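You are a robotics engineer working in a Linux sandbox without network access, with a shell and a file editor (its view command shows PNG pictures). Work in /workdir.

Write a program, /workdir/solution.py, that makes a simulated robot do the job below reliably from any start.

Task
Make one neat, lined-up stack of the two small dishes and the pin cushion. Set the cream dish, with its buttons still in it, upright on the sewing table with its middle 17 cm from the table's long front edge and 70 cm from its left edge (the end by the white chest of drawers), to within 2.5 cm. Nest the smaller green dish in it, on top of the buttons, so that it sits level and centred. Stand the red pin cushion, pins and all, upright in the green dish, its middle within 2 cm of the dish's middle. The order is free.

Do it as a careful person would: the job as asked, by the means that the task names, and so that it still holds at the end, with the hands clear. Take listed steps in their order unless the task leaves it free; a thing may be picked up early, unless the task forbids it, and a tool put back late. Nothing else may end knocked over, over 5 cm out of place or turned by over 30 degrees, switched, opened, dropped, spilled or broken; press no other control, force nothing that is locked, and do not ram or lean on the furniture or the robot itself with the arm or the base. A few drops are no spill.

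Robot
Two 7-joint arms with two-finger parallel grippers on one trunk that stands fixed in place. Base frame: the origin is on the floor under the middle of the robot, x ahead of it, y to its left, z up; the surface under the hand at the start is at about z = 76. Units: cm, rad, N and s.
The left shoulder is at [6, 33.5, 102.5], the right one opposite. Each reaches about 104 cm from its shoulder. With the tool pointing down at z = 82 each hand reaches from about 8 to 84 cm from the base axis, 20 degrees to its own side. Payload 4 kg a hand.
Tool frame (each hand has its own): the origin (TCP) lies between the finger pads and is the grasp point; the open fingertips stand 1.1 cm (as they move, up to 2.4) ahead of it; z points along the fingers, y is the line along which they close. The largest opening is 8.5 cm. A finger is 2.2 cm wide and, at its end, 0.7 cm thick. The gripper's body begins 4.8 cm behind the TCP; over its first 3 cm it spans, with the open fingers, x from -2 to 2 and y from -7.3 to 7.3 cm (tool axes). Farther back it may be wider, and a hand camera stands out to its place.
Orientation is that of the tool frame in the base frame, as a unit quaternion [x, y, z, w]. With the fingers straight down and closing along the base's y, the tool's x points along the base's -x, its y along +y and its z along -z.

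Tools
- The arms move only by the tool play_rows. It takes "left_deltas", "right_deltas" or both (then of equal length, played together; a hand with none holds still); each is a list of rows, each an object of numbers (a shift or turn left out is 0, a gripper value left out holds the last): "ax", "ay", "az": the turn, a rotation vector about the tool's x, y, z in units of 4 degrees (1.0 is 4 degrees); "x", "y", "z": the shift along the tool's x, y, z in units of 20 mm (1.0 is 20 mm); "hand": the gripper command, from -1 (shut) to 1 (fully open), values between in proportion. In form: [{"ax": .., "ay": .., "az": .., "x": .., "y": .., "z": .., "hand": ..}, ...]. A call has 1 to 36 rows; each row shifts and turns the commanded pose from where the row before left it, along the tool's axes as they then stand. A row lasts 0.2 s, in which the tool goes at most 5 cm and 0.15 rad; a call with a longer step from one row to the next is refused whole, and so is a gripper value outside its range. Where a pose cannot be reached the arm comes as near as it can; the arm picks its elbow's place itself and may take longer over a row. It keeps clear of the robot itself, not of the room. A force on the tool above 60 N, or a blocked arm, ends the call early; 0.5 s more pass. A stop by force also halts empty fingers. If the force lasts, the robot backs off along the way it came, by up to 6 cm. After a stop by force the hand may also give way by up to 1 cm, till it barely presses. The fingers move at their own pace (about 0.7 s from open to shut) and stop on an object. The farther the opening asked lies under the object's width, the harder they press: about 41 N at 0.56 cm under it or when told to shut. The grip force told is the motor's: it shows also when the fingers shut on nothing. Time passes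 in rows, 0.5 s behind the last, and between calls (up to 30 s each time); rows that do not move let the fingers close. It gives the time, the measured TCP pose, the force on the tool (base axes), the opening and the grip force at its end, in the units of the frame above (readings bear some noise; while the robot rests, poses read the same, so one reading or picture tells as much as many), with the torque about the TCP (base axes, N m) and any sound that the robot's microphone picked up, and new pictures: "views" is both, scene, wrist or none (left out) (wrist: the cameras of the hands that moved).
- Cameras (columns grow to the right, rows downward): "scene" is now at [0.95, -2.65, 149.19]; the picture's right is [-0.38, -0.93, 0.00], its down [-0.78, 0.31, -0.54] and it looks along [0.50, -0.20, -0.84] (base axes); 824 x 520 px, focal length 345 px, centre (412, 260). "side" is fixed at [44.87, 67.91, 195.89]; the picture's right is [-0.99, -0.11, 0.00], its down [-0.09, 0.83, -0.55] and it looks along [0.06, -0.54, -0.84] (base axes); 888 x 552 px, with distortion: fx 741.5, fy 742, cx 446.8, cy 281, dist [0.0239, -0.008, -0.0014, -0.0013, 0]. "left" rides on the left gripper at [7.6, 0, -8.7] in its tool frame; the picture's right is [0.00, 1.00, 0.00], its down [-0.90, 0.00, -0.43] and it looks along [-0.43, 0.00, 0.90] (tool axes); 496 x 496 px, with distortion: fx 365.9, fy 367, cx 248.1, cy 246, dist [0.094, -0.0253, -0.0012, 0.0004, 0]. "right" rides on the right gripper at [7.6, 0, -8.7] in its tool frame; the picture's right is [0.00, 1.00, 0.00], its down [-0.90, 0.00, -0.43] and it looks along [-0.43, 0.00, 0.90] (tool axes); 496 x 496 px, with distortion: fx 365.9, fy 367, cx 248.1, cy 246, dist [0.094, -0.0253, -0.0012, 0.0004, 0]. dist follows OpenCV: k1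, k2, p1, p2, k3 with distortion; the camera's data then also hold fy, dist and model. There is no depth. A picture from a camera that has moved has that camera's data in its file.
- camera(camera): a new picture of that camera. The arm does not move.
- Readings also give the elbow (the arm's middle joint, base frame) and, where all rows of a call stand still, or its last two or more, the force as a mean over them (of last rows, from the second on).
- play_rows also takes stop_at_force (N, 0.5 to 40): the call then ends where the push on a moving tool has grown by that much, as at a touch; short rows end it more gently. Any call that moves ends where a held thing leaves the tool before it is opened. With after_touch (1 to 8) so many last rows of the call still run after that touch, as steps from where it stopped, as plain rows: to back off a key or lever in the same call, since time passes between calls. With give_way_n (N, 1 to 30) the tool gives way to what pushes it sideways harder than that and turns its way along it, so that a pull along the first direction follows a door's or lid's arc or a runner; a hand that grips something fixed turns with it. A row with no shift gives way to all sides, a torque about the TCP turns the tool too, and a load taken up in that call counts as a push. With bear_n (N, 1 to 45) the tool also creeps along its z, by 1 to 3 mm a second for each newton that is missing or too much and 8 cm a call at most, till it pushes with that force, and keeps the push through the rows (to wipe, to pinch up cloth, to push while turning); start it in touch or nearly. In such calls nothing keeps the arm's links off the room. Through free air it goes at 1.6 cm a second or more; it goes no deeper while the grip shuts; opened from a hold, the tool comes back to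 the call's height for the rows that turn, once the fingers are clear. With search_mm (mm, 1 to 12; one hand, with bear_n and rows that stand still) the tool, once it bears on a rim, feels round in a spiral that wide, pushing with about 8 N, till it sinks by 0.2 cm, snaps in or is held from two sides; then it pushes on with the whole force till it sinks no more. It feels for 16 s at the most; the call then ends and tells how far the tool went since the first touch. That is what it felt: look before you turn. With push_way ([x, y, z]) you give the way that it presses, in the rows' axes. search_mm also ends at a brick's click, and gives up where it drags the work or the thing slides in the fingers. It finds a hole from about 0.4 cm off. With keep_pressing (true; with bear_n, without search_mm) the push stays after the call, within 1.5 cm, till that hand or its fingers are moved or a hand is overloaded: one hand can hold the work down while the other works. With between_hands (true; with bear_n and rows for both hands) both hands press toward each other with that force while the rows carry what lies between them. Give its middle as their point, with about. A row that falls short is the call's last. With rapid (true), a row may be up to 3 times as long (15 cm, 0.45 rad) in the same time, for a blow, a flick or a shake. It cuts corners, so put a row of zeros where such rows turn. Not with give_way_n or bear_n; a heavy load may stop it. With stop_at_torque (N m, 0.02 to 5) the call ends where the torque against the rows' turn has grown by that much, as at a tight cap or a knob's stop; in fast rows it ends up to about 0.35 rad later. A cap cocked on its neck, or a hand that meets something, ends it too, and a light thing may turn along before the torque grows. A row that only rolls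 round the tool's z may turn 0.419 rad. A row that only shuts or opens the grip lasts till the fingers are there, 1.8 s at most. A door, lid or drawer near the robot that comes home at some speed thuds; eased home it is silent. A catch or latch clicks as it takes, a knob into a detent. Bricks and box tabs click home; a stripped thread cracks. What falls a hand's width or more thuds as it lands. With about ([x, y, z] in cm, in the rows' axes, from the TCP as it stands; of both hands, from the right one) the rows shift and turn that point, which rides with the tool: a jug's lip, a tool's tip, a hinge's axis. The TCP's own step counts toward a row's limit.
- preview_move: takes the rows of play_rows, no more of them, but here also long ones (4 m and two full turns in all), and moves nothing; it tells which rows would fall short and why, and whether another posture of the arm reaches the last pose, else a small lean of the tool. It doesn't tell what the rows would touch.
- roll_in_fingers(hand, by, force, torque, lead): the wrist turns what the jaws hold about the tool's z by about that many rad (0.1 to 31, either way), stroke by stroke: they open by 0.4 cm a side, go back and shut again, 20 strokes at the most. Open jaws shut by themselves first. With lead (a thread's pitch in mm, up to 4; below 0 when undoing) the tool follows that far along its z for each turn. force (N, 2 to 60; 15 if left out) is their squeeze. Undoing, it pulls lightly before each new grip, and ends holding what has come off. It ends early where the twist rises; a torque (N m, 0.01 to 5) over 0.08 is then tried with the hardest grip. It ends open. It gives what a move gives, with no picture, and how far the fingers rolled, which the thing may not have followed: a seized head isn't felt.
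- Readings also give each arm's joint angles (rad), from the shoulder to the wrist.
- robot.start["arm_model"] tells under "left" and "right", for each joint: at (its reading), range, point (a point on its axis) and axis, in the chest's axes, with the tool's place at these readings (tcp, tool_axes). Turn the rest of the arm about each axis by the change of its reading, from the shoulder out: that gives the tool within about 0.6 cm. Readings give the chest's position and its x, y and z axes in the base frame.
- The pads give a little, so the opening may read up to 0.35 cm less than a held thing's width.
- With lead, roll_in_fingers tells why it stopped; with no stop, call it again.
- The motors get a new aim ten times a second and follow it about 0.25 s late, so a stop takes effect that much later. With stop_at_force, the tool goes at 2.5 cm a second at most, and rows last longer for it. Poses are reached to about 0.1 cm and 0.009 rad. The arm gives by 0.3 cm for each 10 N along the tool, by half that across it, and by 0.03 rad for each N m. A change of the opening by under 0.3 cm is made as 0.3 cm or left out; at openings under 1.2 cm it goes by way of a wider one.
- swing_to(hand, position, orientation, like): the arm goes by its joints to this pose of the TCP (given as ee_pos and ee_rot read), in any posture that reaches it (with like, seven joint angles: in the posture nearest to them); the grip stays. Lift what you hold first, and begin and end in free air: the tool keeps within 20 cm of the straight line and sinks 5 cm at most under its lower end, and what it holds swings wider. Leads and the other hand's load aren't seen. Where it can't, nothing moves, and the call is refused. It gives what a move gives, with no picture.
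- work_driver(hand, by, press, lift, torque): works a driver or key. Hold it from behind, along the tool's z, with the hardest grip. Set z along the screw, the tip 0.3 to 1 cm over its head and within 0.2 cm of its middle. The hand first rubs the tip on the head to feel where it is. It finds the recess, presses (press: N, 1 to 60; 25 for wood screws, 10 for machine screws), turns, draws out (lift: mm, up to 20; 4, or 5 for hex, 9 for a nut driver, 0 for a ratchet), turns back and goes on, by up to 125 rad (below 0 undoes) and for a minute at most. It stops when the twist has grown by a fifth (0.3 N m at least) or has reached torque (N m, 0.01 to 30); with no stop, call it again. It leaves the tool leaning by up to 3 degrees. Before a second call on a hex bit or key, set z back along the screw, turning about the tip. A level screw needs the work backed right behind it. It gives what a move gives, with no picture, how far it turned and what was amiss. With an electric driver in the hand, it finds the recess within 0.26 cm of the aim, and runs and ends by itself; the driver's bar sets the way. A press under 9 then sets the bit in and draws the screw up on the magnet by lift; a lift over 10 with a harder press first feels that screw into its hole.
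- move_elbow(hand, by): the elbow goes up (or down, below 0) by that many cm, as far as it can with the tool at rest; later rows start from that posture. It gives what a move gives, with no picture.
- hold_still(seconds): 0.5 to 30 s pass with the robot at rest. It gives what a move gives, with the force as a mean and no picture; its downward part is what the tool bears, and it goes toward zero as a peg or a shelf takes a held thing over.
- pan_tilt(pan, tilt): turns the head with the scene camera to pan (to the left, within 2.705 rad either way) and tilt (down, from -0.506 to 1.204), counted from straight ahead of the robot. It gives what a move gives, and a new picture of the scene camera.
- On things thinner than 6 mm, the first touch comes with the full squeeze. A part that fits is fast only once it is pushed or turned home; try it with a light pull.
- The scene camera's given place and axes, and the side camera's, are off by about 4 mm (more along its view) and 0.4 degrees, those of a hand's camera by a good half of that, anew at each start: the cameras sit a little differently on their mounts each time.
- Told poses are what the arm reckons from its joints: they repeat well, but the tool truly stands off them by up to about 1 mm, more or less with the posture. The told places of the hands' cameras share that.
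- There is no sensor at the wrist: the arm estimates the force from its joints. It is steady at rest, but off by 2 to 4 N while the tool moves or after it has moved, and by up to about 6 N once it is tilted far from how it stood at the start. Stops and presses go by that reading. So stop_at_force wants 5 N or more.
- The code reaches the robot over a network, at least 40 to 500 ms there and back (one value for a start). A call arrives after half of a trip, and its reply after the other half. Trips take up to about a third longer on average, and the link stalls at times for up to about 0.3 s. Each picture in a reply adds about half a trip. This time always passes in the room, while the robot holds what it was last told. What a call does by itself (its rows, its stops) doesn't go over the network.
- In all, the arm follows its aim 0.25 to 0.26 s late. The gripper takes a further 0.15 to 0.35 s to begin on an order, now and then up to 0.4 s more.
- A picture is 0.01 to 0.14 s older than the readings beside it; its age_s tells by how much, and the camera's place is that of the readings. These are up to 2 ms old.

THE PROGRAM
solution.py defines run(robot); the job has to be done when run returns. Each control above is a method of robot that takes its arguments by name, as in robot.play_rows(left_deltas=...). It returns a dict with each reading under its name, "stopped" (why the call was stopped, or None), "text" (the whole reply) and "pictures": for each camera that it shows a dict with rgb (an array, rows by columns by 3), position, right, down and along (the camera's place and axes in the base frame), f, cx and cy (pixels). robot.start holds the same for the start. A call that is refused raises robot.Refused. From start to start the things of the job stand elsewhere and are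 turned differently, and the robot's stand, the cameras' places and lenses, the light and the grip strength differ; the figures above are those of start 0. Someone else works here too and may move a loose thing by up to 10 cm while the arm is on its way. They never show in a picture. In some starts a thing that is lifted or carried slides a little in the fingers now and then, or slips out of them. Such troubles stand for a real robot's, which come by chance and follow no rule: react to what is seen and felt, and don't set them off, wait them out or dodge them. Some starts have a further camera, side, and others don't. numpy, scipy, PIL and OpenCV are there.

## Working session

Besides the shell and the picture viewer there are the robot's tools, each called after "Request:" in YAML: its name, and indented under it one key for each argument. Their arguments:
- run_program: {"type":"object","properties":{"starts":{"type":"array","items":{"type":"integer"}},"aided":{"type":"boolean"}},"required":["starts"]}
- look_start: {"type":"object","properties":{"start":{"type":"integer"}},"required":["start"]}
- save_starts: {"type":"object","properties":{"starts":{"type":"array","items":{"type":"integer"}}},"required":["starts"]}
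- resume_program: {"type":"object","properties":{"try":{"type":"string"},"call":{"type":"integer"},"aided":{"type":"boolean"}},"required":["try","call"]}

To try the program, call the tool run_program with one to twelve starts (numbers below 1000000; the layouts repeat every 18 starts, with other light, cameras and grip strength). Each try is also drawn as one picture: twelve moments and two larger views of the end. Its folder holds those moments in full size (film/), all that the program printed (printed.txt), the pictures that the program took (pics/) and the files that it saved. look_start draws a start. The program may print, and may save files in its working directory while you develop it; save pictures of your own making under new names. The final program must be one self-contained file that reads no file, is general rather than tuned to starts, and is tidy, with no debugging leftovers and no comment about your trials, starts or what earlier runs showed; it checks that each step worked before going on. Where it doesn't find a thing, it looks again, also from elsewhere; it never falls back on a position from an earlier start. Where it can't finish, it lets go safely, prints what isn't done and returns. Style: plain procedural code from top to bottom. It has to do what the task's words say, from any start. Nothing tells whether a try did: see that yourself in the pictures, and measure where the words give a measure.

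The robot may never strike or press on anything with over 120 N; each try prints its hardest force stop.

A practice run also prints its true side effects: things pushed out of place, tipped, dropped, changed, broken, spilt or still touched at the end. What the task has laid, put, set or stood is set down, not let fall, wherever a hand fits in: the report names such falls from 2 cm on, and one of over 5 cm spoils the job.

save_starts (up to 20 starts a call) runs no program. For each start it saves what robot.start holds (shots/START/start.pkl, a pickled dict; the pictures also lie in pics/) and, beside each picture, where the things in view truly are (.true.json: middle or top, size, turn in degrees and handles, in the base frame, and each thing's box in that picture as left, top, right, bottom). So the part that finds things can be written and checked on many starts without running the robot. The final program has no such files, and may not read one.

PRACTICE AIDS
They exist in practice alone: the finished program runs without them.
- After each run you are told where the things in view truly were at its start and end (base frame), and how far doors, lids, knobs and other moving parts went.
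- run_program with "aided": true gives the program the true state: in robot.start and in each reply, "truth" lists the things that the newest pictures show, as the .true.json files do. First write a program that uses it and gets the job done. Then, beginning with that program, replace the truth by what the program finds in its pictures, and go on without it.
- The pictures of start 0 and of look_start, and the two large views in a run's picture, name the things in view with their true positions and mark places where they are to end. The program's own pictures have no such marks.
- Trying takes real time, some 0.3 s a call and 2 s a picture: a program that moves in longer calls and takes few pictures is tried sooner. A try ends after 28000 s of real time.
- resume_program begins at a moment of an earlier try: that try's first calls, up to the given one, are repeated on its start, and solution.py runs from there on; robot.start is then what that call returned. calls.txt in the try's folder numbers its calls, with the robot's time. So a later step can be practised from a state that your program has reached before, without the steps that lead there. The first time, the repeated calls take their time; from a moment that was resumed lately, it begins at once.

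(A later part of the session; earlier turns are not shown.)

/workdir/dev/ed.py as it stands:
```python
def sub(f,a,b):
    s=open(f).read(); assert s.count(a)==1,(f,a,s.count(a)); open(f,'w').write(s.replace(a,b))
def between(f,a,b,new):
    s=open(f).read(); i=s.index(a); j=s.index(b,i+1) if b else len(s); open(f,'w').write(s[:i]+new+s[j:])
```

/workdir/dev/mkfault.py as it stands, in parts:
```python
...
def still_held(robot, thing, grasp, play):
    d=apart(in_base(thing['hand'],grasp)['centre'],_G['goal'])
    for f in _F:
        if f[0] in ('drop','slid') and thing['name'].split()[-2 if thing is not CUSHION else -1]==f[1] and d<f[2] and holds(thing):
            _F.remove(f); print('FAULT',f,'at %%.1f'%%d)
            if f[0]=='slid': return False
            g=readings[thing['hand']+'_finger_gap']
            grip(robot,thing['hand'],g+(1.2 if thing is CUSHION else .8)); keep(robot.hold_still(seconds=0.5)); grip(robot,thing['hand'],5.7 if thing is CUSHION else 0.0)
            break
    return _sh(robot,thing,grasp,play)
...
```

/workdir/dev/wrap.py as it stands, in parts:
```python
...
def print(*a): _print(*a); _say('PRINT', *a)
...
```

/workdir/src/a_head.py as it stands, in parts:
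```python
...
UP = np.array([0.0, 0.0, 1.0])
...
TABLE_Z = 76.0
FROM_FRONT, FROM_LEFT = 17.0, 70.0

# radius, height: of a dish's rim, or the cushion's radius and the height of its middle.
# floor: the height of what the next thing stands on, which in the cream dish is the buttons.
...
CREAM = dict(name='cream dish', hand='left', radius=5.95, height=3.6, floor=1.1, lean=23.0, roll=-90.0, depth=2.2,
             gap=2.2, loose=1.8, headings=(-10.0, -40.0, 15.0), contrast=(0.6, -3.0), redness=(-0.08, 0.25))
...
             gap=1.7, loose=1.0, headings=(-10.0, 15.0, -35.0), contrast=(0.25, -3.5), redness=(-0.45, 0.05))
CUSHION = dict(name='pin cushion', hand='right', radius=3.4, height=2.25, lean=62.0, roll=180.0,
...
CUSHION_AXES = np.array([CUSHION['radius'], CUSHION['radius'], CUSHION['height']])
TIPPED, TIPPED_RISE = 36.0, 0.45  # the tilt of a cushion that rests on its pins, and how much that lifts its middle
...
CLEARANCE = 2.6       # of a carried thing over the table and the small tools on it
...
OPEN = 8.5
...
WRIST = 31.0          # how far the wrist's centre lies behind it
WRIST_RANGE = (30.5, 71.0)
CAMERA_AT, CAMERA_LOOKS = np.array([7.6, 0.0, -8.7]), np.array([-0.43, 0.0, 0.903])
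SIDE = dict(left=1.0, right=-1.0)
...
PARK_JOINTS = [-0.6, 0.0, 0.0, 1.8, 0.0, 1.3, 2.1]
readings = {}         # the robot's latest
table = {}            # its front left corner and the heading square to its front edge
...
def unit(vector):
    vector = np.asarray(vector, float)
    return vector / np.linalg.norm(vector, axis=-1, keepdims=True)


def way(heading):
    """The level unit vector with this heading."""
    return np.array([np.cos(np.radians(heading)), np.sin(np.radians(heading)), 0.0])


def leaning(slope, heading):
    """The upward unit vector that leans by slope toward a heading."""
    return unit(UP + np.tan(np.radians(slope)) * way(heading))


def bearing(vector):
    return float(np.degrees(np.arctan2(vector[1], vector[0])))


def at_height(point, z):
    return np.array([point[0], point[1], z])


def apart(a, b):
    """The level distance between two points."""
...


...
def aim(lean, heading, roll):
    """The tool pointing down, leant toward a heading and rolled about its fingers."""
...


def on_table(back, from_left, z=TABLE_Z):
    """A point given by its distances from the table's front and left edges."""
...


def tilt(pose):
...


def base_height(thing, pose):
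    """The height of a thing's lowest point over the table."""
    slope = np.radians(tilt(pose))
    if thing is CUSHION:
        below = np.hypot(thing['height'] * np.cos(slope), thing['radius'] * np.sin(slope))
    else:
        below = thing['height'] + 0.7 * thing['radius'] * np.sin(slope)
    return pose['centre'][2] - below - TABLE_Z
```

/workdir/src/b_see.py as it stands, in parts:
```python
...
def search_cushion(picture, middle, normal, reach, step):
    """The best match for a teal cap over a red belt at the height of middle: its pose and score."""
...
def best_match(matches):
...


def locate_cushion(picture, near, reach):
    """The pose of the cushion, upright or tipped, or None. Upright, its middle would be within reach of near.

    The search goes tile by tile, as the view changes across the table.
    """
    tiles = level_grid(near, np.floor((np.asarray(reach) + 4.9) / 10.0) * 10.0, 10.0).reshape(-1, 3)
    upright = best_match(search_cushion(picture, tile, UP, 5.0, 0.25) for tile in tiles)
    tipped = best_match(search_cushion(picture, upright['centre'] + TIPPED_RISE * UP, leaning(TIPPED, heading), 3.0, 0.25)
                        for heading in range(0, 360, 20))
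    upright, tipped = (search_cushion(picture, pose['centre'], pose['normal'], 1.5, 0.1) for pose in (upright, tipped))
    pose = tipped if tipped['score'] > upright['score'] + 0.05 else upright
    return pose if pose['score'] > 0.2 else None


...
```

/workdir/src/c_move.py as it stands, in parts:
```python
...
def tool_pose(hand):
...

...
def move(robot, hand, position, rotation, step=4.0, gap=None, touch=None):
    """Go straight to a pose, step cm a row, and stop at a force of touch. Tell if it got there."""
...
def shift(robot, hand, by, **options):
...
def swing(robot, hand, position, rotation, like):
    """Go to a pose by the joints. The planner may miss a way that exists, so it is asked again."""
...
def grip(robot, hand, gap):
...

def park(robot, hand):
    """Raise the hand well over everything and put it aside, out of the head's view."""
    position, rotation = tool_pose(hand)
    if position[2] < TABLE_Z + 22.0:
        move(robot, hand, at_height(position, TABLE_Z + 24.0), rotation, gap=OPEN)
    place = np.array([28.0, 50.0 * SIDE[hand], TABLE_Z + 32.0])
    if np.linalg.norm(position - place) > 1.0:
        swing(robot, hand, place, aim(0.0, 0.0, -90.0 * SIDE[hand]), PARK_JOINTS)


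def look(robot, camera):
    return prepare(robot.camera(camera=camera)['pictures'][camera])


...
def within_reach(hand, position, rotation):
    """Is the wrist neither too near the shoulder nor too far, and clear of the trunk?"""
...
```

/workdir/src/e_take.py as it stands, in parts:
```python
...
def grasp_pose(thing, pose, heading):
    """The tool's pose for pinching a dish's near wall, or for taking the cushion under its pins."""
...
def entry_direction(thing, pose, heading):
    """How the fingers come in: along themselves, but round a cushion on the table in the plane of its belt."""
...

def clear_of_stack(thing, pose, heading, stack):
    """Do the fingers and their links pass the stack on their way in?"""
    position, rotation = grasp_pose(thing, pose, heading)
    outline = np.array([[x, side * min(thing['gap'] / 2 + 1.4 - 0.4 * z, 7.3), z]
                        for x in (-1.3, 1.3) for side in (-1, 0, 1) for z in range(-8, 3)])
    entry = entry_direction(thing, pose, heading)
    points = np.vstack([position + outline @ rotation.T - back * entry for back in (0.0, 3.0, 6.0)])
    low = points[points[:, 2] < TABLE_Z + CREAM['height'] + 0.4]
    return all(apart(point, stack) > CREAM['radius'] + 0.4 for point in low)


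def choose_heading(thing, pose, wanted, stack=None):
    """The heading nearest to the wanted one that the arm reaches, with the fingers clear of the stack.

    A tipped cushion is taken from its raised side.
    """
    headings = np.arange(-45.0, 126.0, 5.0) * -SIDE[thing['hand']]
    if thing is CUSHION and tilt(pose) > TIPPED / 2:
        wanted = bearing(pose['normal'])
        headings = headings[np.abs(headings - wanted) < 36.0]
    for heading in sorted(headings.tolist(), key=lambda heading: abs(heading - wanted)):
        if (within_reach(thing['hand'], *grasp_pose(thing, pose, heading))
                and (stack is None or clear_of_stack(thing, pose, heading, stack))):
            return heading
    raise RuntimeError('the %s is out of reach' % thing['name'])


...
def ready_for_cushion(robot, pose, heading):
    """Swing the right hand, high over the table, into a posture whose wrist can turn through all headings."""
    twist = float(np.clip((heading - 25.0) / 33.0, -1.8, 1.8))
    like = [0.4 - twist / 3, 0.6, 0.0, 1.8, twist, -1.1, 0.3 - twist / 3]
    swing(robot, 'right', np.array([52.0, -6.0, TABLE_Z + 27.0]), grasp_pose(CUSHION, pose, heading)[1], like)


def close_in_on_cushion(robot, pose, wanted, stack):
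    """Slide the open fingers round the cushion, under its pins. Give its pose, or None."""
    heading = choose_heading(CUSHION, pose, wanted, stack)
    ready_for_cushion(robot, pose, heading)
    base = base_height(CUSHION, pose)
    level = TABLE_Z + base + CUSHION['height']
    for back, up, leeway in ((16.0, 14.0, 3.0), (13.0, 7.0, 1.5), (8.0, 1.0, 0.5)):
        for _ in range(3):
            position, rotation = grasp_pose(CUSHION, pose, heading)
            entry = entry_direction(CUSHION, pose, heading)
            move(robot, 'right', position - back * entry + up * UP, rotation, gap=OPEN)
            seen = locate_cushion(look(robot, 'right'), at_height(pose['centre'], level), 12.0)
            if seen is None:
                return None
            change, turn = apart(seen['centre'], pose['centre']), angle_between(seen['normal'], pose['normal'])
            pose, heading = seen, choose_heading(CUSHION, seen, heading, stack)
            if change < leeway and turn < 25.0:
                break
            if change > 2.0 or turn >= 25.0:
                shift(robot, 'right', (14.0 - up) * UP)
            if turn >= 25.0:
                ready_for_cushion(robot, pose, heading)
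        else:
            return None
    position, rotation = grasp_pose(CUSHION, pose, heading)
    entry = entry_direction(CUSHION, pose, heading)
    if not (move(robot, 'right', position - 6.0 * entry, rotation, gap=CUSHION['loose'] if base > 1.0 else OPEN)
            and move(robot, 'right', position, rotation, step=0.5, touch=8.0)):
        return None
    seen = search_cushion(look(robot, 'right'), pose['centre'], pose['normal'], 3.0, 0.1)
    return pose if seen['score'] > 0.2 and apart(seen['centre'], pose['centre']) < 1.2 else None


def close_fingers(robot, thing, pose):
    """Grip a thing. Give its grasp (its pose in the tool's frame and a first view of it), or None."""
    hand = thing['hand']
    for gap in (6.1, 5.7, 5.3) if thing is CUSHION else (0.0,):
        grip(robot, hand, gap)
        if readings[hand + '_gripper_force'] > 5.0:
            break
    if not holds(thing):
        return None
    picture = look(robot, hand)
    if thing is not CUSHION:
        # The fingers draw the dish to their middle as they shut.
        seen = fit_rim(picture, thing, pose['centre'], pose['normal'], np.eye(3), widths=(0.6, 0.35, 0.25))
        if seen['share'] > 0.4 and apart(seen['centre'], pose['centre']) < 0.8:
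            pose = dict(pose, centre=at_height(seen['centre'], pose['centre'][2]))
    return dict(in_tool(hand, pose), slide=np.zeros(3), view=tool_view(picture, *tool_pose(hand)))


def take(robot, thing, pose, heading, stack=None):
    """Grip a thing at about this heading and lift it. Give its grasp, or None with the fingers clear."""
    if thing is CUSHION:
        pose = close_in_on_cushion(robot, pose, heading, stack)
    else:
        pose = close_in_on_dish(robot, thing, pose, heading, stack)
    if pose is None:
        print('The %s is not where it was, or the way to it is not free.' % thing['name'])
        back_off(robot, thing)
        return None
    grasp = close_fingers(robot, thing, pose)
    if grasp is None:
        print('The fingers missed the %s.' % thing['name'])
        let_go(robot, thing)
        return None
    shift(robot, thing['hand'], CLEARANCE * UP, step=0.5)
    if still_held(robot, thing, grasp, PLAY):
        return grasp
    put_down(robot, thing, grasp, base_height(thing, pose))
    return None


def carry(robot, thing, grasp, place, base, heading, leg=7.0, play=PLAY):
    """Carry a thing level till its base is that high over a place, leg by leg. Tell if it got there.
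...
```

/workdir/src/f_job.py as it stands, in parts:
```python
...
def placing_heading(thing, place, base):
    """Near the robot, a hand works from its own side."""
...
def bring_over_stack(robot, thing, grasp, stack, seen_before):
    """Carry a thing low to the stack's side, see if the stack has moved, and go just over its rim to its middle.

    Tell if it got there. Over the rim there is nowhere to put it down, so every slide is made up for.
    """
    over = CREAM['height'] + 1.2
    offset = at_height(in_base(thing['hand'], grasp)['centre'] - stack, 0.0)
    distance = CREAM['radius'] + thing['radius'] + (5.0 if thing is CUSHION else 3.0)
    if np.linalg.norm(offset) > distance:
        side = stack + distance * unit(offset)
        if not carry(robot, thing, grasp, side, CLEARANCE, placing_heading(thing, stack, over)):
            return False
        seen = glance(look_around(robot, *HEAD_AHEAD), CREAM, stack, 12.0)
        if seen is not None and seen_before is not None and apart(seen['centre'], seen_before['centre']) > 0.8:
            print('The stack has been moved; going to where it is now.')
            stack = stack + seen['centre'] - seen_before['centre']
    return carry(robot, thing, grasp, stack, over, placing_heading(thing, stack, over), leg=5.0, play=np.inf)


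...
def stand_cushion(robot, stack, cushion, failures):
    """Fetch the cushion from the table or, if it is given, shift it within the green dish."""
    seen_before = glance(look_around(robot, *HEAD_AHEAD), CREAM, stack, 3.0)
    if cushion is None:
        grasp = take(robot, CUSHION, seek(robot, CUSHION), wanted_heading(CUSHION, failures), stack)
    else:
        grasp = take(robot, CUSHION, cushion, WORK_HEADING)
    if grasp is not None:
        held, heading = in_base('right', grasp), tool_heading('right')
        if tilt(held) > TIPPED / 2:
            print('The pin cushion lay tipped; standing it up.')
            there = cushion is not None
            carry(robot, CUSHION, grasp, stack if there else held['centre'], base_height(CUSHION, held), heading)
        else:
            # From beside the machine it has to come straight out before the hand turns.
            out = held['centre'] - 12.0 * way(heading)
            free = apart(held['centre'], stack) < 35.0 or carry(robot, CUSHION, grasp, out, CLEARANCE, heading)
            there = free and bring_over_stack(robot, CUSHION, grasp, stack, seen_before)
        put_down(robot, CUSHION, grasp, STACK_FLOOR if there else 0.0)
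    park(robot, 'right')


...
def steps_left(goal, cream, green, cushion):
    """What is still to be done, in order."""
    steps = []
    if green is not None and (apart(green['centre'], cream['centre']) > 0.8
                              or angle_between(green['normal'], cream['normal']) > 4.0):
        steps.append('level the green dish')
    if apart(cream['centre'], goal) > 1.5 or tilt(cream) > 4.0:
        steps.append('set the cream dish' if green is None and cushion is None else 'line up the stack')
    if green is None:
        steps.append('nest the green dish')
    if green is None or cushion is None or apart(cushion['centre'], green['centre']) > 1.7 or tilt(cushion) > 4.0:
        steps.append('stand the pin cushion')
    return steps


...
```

View /workdir/v/a.png

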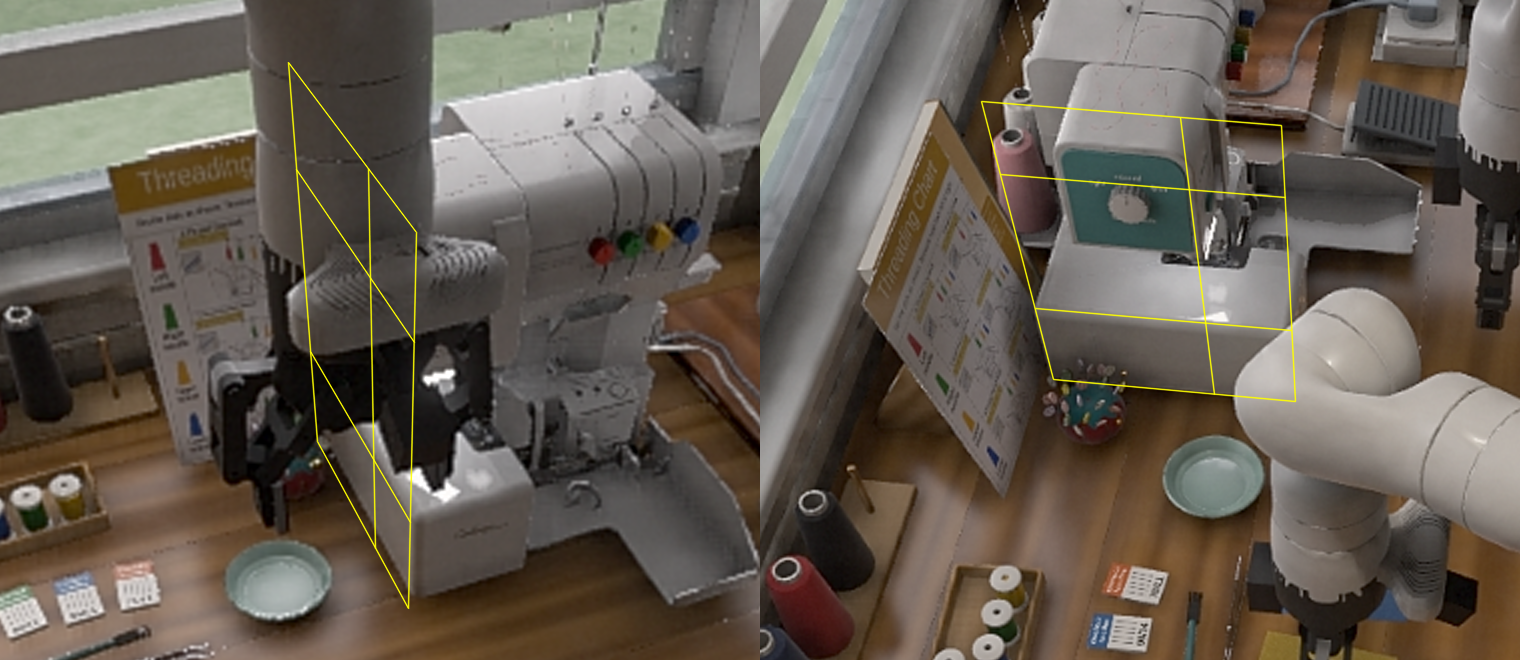

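```bash
cd /workdir; python - <<'E'
exec(open('dev/ed.py').read())
sub('src/a_head.py',"FROM_FRONT, FROM_LEFT = 17.0, 70.0\n","FROM_FRONT, FROM_LEFT = 17.0, 70.0\nMACHINE = (39.5, 98.3)  # the sewing machine takes up the table beyond these distances from the same edges\n")
sub('src/a_head.py',"gap=2.2, loose=1.8,","gap=2.2, grip=0.0, loose=1.8, lift=2.6,")
sub('src/a_head.py',"gap=1.7, loose=1.0,","gap=1.7, grip=0.0, loose=1.0, lift=2.6,")
sub('src/a_head.py',"gap=8.5, loose=7.6, headings=(-40.0, -20.0, 0.0))","gap=8.5, grip=5.5, loose=7.6, lift=1.2, headings=(-40.0, -30.0, -45.0))")
between('src/e_take.py','def clear_of_stack','def choose_heading','''def hand_outline(gap):
    """Tool-frame points on the fingers, and on the bulk behind them: knuckles, wrist and camera."""
    fingers = [(x, side * (gap / 2 + 1.4 - 0.4 * z), z) for x in (-1.3, 1.3) for side in (-1, 0, 1) for z in range(-4, 3)]
    knuckles = [(x, side * min(gap / 2 + 4.6, 7.3), z) for x in (-2.0, 2.0) for side in (-1, 1) for z in (-5.0, -8.0)]
    wrist = [at_height(4.7 * way(angle), z) for angle in range(0, 360, 45) for z in np.arange(-9.0, -WRIST, -3.0)]
    camera = [(10.5, y, z) for y in (-5.0, 5.0) for z in (-8.0, -13.0)]
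    return np.array(fingers), np.vstack([knuckles, wrist, camera])


def way_is_free(thing, pose, heading, stack):
    """On its way in, does the hand's bulk keep off the machine, and all of it off the stack?"""
    position, rotation = grasp_pose(thing, pose, heading)
    entry = entry_direction(thing, pose, heading)
    stops = [position - back * entry + 1.5 * max(back - 8.0, 0.0) * UP for back in (0.0, 3.0, 6.0, 8.0, 12.0, 16.0)]
    fingers, bulk = (np.vstack([stop + part @ rotation.T for stop in stops]) for part in hand_outline(thing['gap']))
    offsets = bulk - on_table(*MACHINE)
    if np.any((offsets @ way(table['heading']) > 0.0) & (offsets @ way(table['heading'] - 90.0) > 0.0)):
        return False
    low = [point for point in np.vstack([fingers, bulk]) if point[2] < TABLE_Z + CREAM['height'] + 0.4]
    return stack is None or all(apart(point, stack) > CREAM['radius'] + 0.4 for point in low)


''')
sub('src/e_take.py',"that the arm reaches, with the fingers clear of the stack.","that the arm reaches by a free way.")
sub('src/e_take.py',"""        if (within_reach(thing['hand'], *grasp_pose(thing, pose, heading))
                and (stack is None or clear_of_stack(thing, pose, heading, stack))):
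""","""        if within_reach(thing['hand'], *grasp_pose(thing, pose, heading)) and way_is_free(thing, pose, heading, stack):
""")
sub('src/e_take.py',"""    for gap in (6.1, 5.7, 5.3) if thing is CUSHION else (0.0,):
        grip(robot, hand, gap)
        if readings[hand + '_gripper_force'] > 5.0:
            break
""","""    grip(robot, hand, thing['grip'])
""")
sub('src/e_take.py',"shift(robot, thing['hand'], CLEARANCE * UP, step=0.5)","shift(robot, thing['hand'], thing['lift'] * UP, step=0.5)")
sub('src/e_take.py',"""            if change > 2.0 or turn >= 25.0:
                shift(robot, 'right', (14.0 - up) * UP)
            if turn >= 25.0:
                ready_for_cushion(robot, pose, heading)
""","""            if turn >= 25.0:
                ready_for_cushion(robot, pose, heading)
            elif change > 2.0:
                shift(robot, 'right', (14.0 - up) * UP)
""")
sub('src/e_take.py',"    swing(robot, 'right', np.array([52.0","    draw_back(robot, 'right')\n    swing(robot, 'right', np.array([52.0")
between('src/c_move.py','def park','def look(','''def draw_back(robot, hand):
    """Raise the hand over the small things and bring it straight back from the tall ones, to where it can swing."""
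    position, rotation = tool_pose(hand)
    if position[2] < TABLE_Z + 22.0:
        move(robot, hand, at_height(position, TABLE_Z + 24.0), rotation, gap=OPEN)
    if position[0] > 53.0:
        shift(robot, hand, (48.0 - position[0]) * way(0.0))


def park(robot, hand):
    """Put the hand aside, out of the head's view."""
    place = np.array([28.0, 50.0 * SIDE[hand], TABLE_Z + 32.0])
    if np.linalg.norm(tool_pose(hand)[0] - place) > 1.0:
        draw_back(robot, hand)
        swing(robot, hand, place, aim(0.0, 0.0, -90.0 * SIDE[hand]), PARK_JOINTS)


''')
sub('src/f_job.py',"carry(robot, CUSHION, grasp, out, CLEARANCE, heading)","carry(robot, CUSHION, grasp, out, CUSHION['lift'], heading)")
E
sed -i 's/5.7 if thing is CUSHION else 0.0/thing["grip"]/; s/g+(1.2 if thing is CUSHION else .8)/7.6 if thing is CUSHION else g+.8/' dev/mkfault.py
cat > dev/t_head.py <<'E'
import glob,sys
for _f in sorted(glob.glob('/workdir/src/*.py')): exec(open(_f).read())
def ch(th,c,w,stack=None,n=UP):
    try: return choose_heading(th,dict(centre=np.array(c,float),normal=n),w,stack)
    except RuntimeError: return None
for X0,Y0 in((21,70),(26,75),(31,65),(31,75)):
    table.update(corner=np.array([X0,Y0,76.]),heading=0.); o=np.array([X0-21,Y0-70,0]); g=on_table(17,70)
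    print(X0,Y0,'cushion',[[ch(CUSHION,o+[81.4+dx,-23.5+dy,78.25],-40,g) for dy in(-2,-1,0)] for dx in(0,3)],
      'green',[ch(GREEN,o+[68,y,78.1],-10,g) for y in(-23.8,-21,-16)],'cream',[ch(CREAM,o+[76,y,79.6],-10) for y in(9,19,29)],
      'place',[placing_heading(t,g,b) for t,b in((CREAM,0),(GREEN,4.8),(CUSHION,4.8))])
    print('   tipped',[ch(CUSHION,o+[81.4,-23.5,78.7]-b*way(-40),-40,g,leaning(36,-40)) for b in(0,3,6,9,12)],[ch(CUSHION,o+[x,y,78.7],-40,g,leaning(36,h)) for x,y,h in((68,-14,-20),(61,-11,20),(55,-8,60),(51,-6,85),(47.5,-3,85))])
    print('   near stack',[ch(CUSHION,g+d*way(b)+2.25*UP,-40,g) for d in(9.5,14,22) for b in(-60,-25,10)],[ch(GREEN,g+d*way(b)+2.1*UP,-10,g) for d in(11,14) for b in(-60,-25,10)])
E
python dev/t_head.py
```

```text
21 70 cushion [[-45.0, -40.0, -40.0], [-45.0, -40.0, -40.0]] green [-10.0, -10.0, -10.0] cream [-10.0, -10.0, -10.0] place [-85.0, 85.0, 90.0]
   tipped [None, None, -40.0, -40.0, -40.0] [-20.0, 20.0, 60.0, 85.0, None]
   near stack [95.0, None, None, 70.0, 55.0, 90.0, 60.0, -45.0, -40.0] [75.0, 55.0, -35.0, 70.0, 10.0, -25.0]
26 75 cushion [[-45.0, -40.0, -40.0], [None, -40.0, -40.0]] green [-10.0, -10.0, -10.0] cream [-10.0, -10.0, -10.0] place [-85.0, 85.0, 85.0]
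   tipped [None, None, -35.0, -40.0, -40.0] [-20.0, 20.0, 60.0, 85.0, None]
   near stack [95.0, None, None, 60.0, 55.0, 90.0, -40.0, -45.0, -35.0] [50.0, 20.0, -35.0, -15.0, 10.0, -25.0]
31 65 cushion [[-45.0, -40.0, -40.0], [None, -35.0, -35.0]] green [-10.0, -10.0, -10.0] cream [-10.0, -10.0, -10.0] place [-85.0, 85.0, 85.0]
   tipped [None, None, -35.0, -35.0, -40.0] [-20.0, 20.0, 60.0, 85.0, None]
   near stack [95.0, None, None, 45.0, 55.0, 90.0, -40.0, -45.0, -40.0] [-10.0, 20.0, -35.0, -10.0, 10.0, -25.0]
31 75 cushion [[None, -35.0, -35.0], [None, None, None]] green [-10.0, -10.0, -10.0] cream [-10.0, -10.0, -10.0] place [-85.0, 85.0, 85.0]
   tipped [None, None, None, -30.0, -35.0] [-20.0, 20.0, 60.0, 85.0, None]
   near stack [95.0, None, None, 45.0, 55.0, 90.0, -40.0, -45.0, -30.0] [-10.0, 20.0, -35.0, -10.0, 10.0, -25.0]
```

```bash
cd /workdir; python - <<'E'
exec(open('dev/ed.py').read())
sub('src/a_head.py',"(30.5, 71.0)","(30.5, 71.8)")
sub('src/e_take.py',"np.arange(-45.0, 126.0, 5.0)","np.arange(-45.0, 126.0, 2.5)")
sub('src/e_take.py',"""    heading = choose_heading(CUSHION, pose, wanted, stack)
    ready_for_cushion""","""    heading = bearing(pose['normal']) if tipped(pose) else wanted
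    ready_for_cushion""")
sub('src/e_take.py',"if thing is CUSHION and tilt(pose) > TIPPED / 2:","if thing is CUSHION and tipped(pose):")
sub('src/f_job.py',"if tilt(held) > TIPPED / 2:","if tipped(held):")
sub('src/f_job.py',"or tilt(cushion) > 4.0:","or tipped(cushion):")
sub('src/a_head.py',"def base_height",'''def tipped(cushion):
    return tilt(cushion) > TIPPED / 2


def base_height''')
sub('src/b_see.py',"""    tipped = best_match(search_cushion(picture, upright['centre'] + TIPPED_RISE * UP, leaning(TIPPED, heading), 3.0, 0.25)
                        for heading in range(0, 360, 20))
    upright, tipped = (search_cushion(picture, pose['centre'], pose['normal'], 1.5, 0.1) for pose in (upright, tipped))
    pose = tipped if tipped['score'] > upright['score'] + 0.05 else upright
""","""    raised = upright['centre'] + TIPPED_RISE * UP
    aslant = best_match(search_cushion(picture, raised, leaning(TIPPED, heading), 3.0, 0.25)
                        for heading in range(0, 360, 20))
    upright, aslant = (search_cushion(picture, pose['centre'], pose['normal'], 1.5, 0.1) for pose in (upright, aslant))
    pose = aslant if aslant['score'] > upright['score'] + 0.05 else upright
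""")
sub('src/f_job.py',"""        side = stack + distance * unit(offset)
""","""        # It comes in from the hand's own side, where it could be picked up again.
        side = stack + distance * way(np.clip(-60.0, bearing(offset) - 35.0, bearing(offset) + 35.0))
""")
E
python dev/t_head.py | grep -v "^  "; python - <<'E'
import json,glob
for s in range(18):
    T={t['name']:t for f in glob.glob('/workdir/shots/%d/pics/*true.json'%s) for t in (lambda j: j if isinstance(j,list) else j.get('things',[]))(json.load(open(f)))}
    print(s,[T[n].get('centre') or T[n].get('middle') for n in('pin cushion','pin dish','button dish') if n in T])
E
```

```text
21 70 cushion [[-42.5, -40.0, -40.0], [-42.5, -40.0, -40.0]] green [-10.0, -10.0, -10.0] cream [-10.0, -10.0, -10.0] place [-85.0, 85.0, 87.5]
26 75 cushion [[-42.5, -40.0, -40.0], [-42.5, -40.0, -40.0]] green [-10.0, -10.0, -10.0] cream [-10.0, -10.0, -10.0] place [-85.0, 85.0, 85.0]
31 65 cushion [[-42.5, -40.0, -40.0], [None, -40.0, -40.0]] green [-10.0, -10.0, -10.0] cream [-10.0, -10.0, -10.0] place [-85.0, 85.0, 85.0]
31 75 cushion [[None, -37.5, -37.5], [None, None, -30.0]] green [-10.0, -10.0, -10.0] cream [-10.0, -10.0, -10.0] place [-85.0, 85.0, 85.0]
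0 [[81.4, -23.5, 78.3], [67.9, -17.4, 77.1], [76.0, 19.0, 77.8]]
1 [[81.4, -23.5, 78.3], [69.4, -18.6, 77.1], [76.0, 19.0, 77.8]]
2 [[91.4, -28.5, 78.3], [78.3, -20.8, 77.1], [86.0, 14.0, 77.8]]
3 [[91.4, -28.5, 78.3], [79.0, -24.0, 77.1], [86.0, 14.0, 77.8]]
4 [[81.4, -23.5, 78.3], [67.5, -21.2, 77.1], [76.0, 19.0, 77.8]]
5 [[91.4, -23.5, 78.3], [77.6, -17.0, 77.1], [86.0, 19.0, 77.8]]
6 [[91.4, -28.4, 78.3], [79.2, -23.7, 77.1], [85.7, 16.6, 77.8]]
7 [[81.4, -18.5, 78.3], [69.5, -7.8, 77.1], [74.9, 26.1, 77.8]]
8 [[81.4, -18.5, 78.3], [67.9, -11.1, 77.1], [76.0, 24.0, 77.8]]
9 [[86.4, -23.4, 78.3], [72.9, -16.8, 77.1], [81.0, 19.0, 77.8]]
10 [[86.4, -28.5, 78.3], [75.8, -20.0, 77.1], [81.0, 14.0, 77.8]]
11 [[86.4, -23.5, 78.3], [74.3, -17.8, 77.1], [81.0, 19.0, 77.8]]
12 [[86.4, -28.5, 78.3], [72.8, -20.3, 77.1], [81.0, 14.0, 77.8]]
13 [[86.4, -18.5, 78.3], [72.6, -11.3, 77.1], [81.0, 24.0, 77.8]]
14 [[81.4, -28.5, 78.3], [70.7, -20.5, 77.1], [76.0, 14.0, 77.8]]
15 [[91.4, -23.5, 78.3], [78.8, -20.0, 77.1], [86.0, 19.0, 77.8]]
16 [[86.4, -23.5, 78.3], [73.5, -17.6, 77.1], [81.0, 19.0, 77.8]]
17 [[91.4, -23.5, 78.3], [78.3, -18.4, 77.1], [86.0, 19.0, 77.8]]
```

```bash
cd /workdir; wc -l src/*; cat mk.sh; cat src/a_head.py
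```

```text
  116 src/a_head.py
  249 src/b_see.py
   66 src/b_track.py
  106 src/c_move.py
   98 src/d_find.py
  249 src/e_take.py
  169 src/f_job.py
 1053 total
#!/bin/sh
# ./mk.sh [extra dev files]  -> solution.py
cat src/*.py "$@" > solution.py && python -m py_compile solution.py && rm -rf __pycache__ && wc -l solution.py
"""Stack the cream dish, the green dish and the pin cushion on the sewing table.

Lengths are in cm and angles in degrees, in the robot's base frame, unless noted.
A thing's pose is a dict with its centre (for a dish, that of the rim) and its normal.
"""
import cv2
import numpy as np
from scipy.optimize import least_squares
from scipy.spatial.transform import Rotation

UP = np.array([0.0, 0.0, 1.0])
LEVEL = np.eye(3)[:2]
TABLE_Z = 76.0
FROM_FRONT, FROM_LEFT = 17.0, 70.0
MACHINE = (39.5, 98.3)  # the sewing machine takes up the table beyond these distances from the same edges

# radius, height: of a dish's rim, or the cushion's radius and the height of its middle.
# floor: the height of what the next thing stands on, which in the cream dish is the buttons.
# lean, roll: of the tool that takes it. A dish is pinched by its wall, depth below the rim.
# gap, loose: the openings for the approach and for letting go.
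# headings: of the tool, best first, to take it.
# contrast: the mix of brightness and redness that sets a dish off.
CREAM = dict(name='cream dish', hand='left', radius=5.95, height=3.6, floor=1.1, lean=23.0, roll=-90.0, depth=2.2,
             gap=2.2, grip=0.0, loose=1.8, lift=2.6, headings=(-10.0, -40.0, 15.0), contrast=(0.6, -3.0), redness=(-0.08, 0.25))
GREEN = dict(name='green dish', hand='right', radius=4.95, height=2.1, floor=0.6, lean=33.0, roll=90.0, depth=1.3,
             gap=1.7, grip=0.0, loose=1.0, lift=2.6, headings=(-10.0, 15.0, -35.0), contrast=(0.25, -3.5), redness=(-0.45, 0.05))
CUSHION = dict(name='pin cushion', hand='right', radius=3.4, height=2.25, lean=62.0, roll=180.0,
               gap=8.5, grip=5.5, loose=7.6, lift=1.2, headings=(-40.0, -30.0, -45.0))
CUSHION_AXES = np.array([CUSHION['radius'], CUSHION['radius'], CUSHION['height']])
TIPPED, TIPPED_RISE = 36.0, 0.45  # the tilt of a cushion that rests on its pins, and how much that lifts its middle
STACK_FLOOR = CREAM['floor'] + GREEN['floor']
CLEARANCE = 2.6       # of a carried thing over the table and the small tools on it
PLAY = 0.7            # how far a thing may slide in the fingers before it is taken anew
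ATTEMPTS = 10         # at each step
SPOKES = 72           # points at which a rim is measured

OPEN = 8.5
TIP = 2.4             # how far the nearly shut fingertips stand ahead of the TCP
WRIST = 31.0          # how far the wrist's centre lies behind it
WRIST_RANGE = (30.5, 71.8)
CAMERA_AT, CAMERA_LOOKS = np.array([7.6, 0.0, -8.7]), np.array([-0.43, 0.0, 0.903])
SIDE = dict(left=1.0, right=-1.0)
HEAD_AHEAD = (0.0, 0.85)  # pan and tilt, rad
WORK_HEADING = 85.0   # of the right hand at the stack; the left hand mirrors it
PARK_JOINTS = [-0.6, 0.0, 0.0, 1.8, 0.0, 1.3, 2.1]

readings = {}         # the robot's latest
table = {}            # its front left corner and the heading square to its front edge
left_lying = {}       # by name, the likely pose of a thing that had to be let go on the way


# ---------------------------------------------------------------- geometry

def unit(vector):
    vector = np.asarray(vector, float)
    return vector / np.linalg.norm(vector, axis=-1, keepdims=True)


def way(heading):
    """The level unit vector with this heading."""
    return np.array([np.cos(np.radians(heading)), np.sin(np.radians(heading)), 0.0])


def leaning(slope, heading):
    """The upward unit vector that leans by slope toward a heading."""
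    return unit(UP + np.tan(np.radians(slope)) * way(heading))


def bearing(vector):
    return float(np.degrees(np.arctan2(vector[1], vector[0])))


def at_height(point, z):
    return np.array([point[0], point[1], z])


def apart(a, b):
    """The level distance between two points."""
    return float(np.hypot(a[0] - b[0], a[1] - b[1]))


def angle_between(a, b):
    return float(np.degrees(np.arccos(np.clip(unit(a) @ unit(b), -1.0, 1.0))))


def turn_onto(a, b):
    """The shortest rotation that takes the unit vector a to b."""
    return Rotation.from_quat(np.r_[np.cross(a, b), 1.0 + a @ b]).as_matrix()


def aim(lean, heading, roll):
    """The tool pointing down, leant toward a heading and rolled about its fingers."""
    return Rotation.from_euler('ZYZ', [heading, 180.0 - lean, roll], degrees=True).as_matrix()


def on_table(back, from_left, z=TABLE_Z):
    """A point given by its distances from the table's front and left edges."""
    return at_height(table['corner'] + back * way(table['heading']) + from_left * way(table['heading'] - 90), z)


def tilt(pose):
    return angle_between(pose['normal'], UP)


def tipped(cushion):
    return tilt(cushion) > TIPPED / 2


def base_height(thing, pose):
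    """The height of a thing's lowest point over the table."""
    slope = np.radians(tilt(pose))
    if thing is CUSHION:
        below = np.hypot(thing['height'] * np.cos(slope), thing['radius'] * np.sin(slope))
    else:
        below = thing['height'] + 0.7 * thing['radius'] * np.sin(slope)
    return pose['centre'][2] - below - TABLE_Z
```

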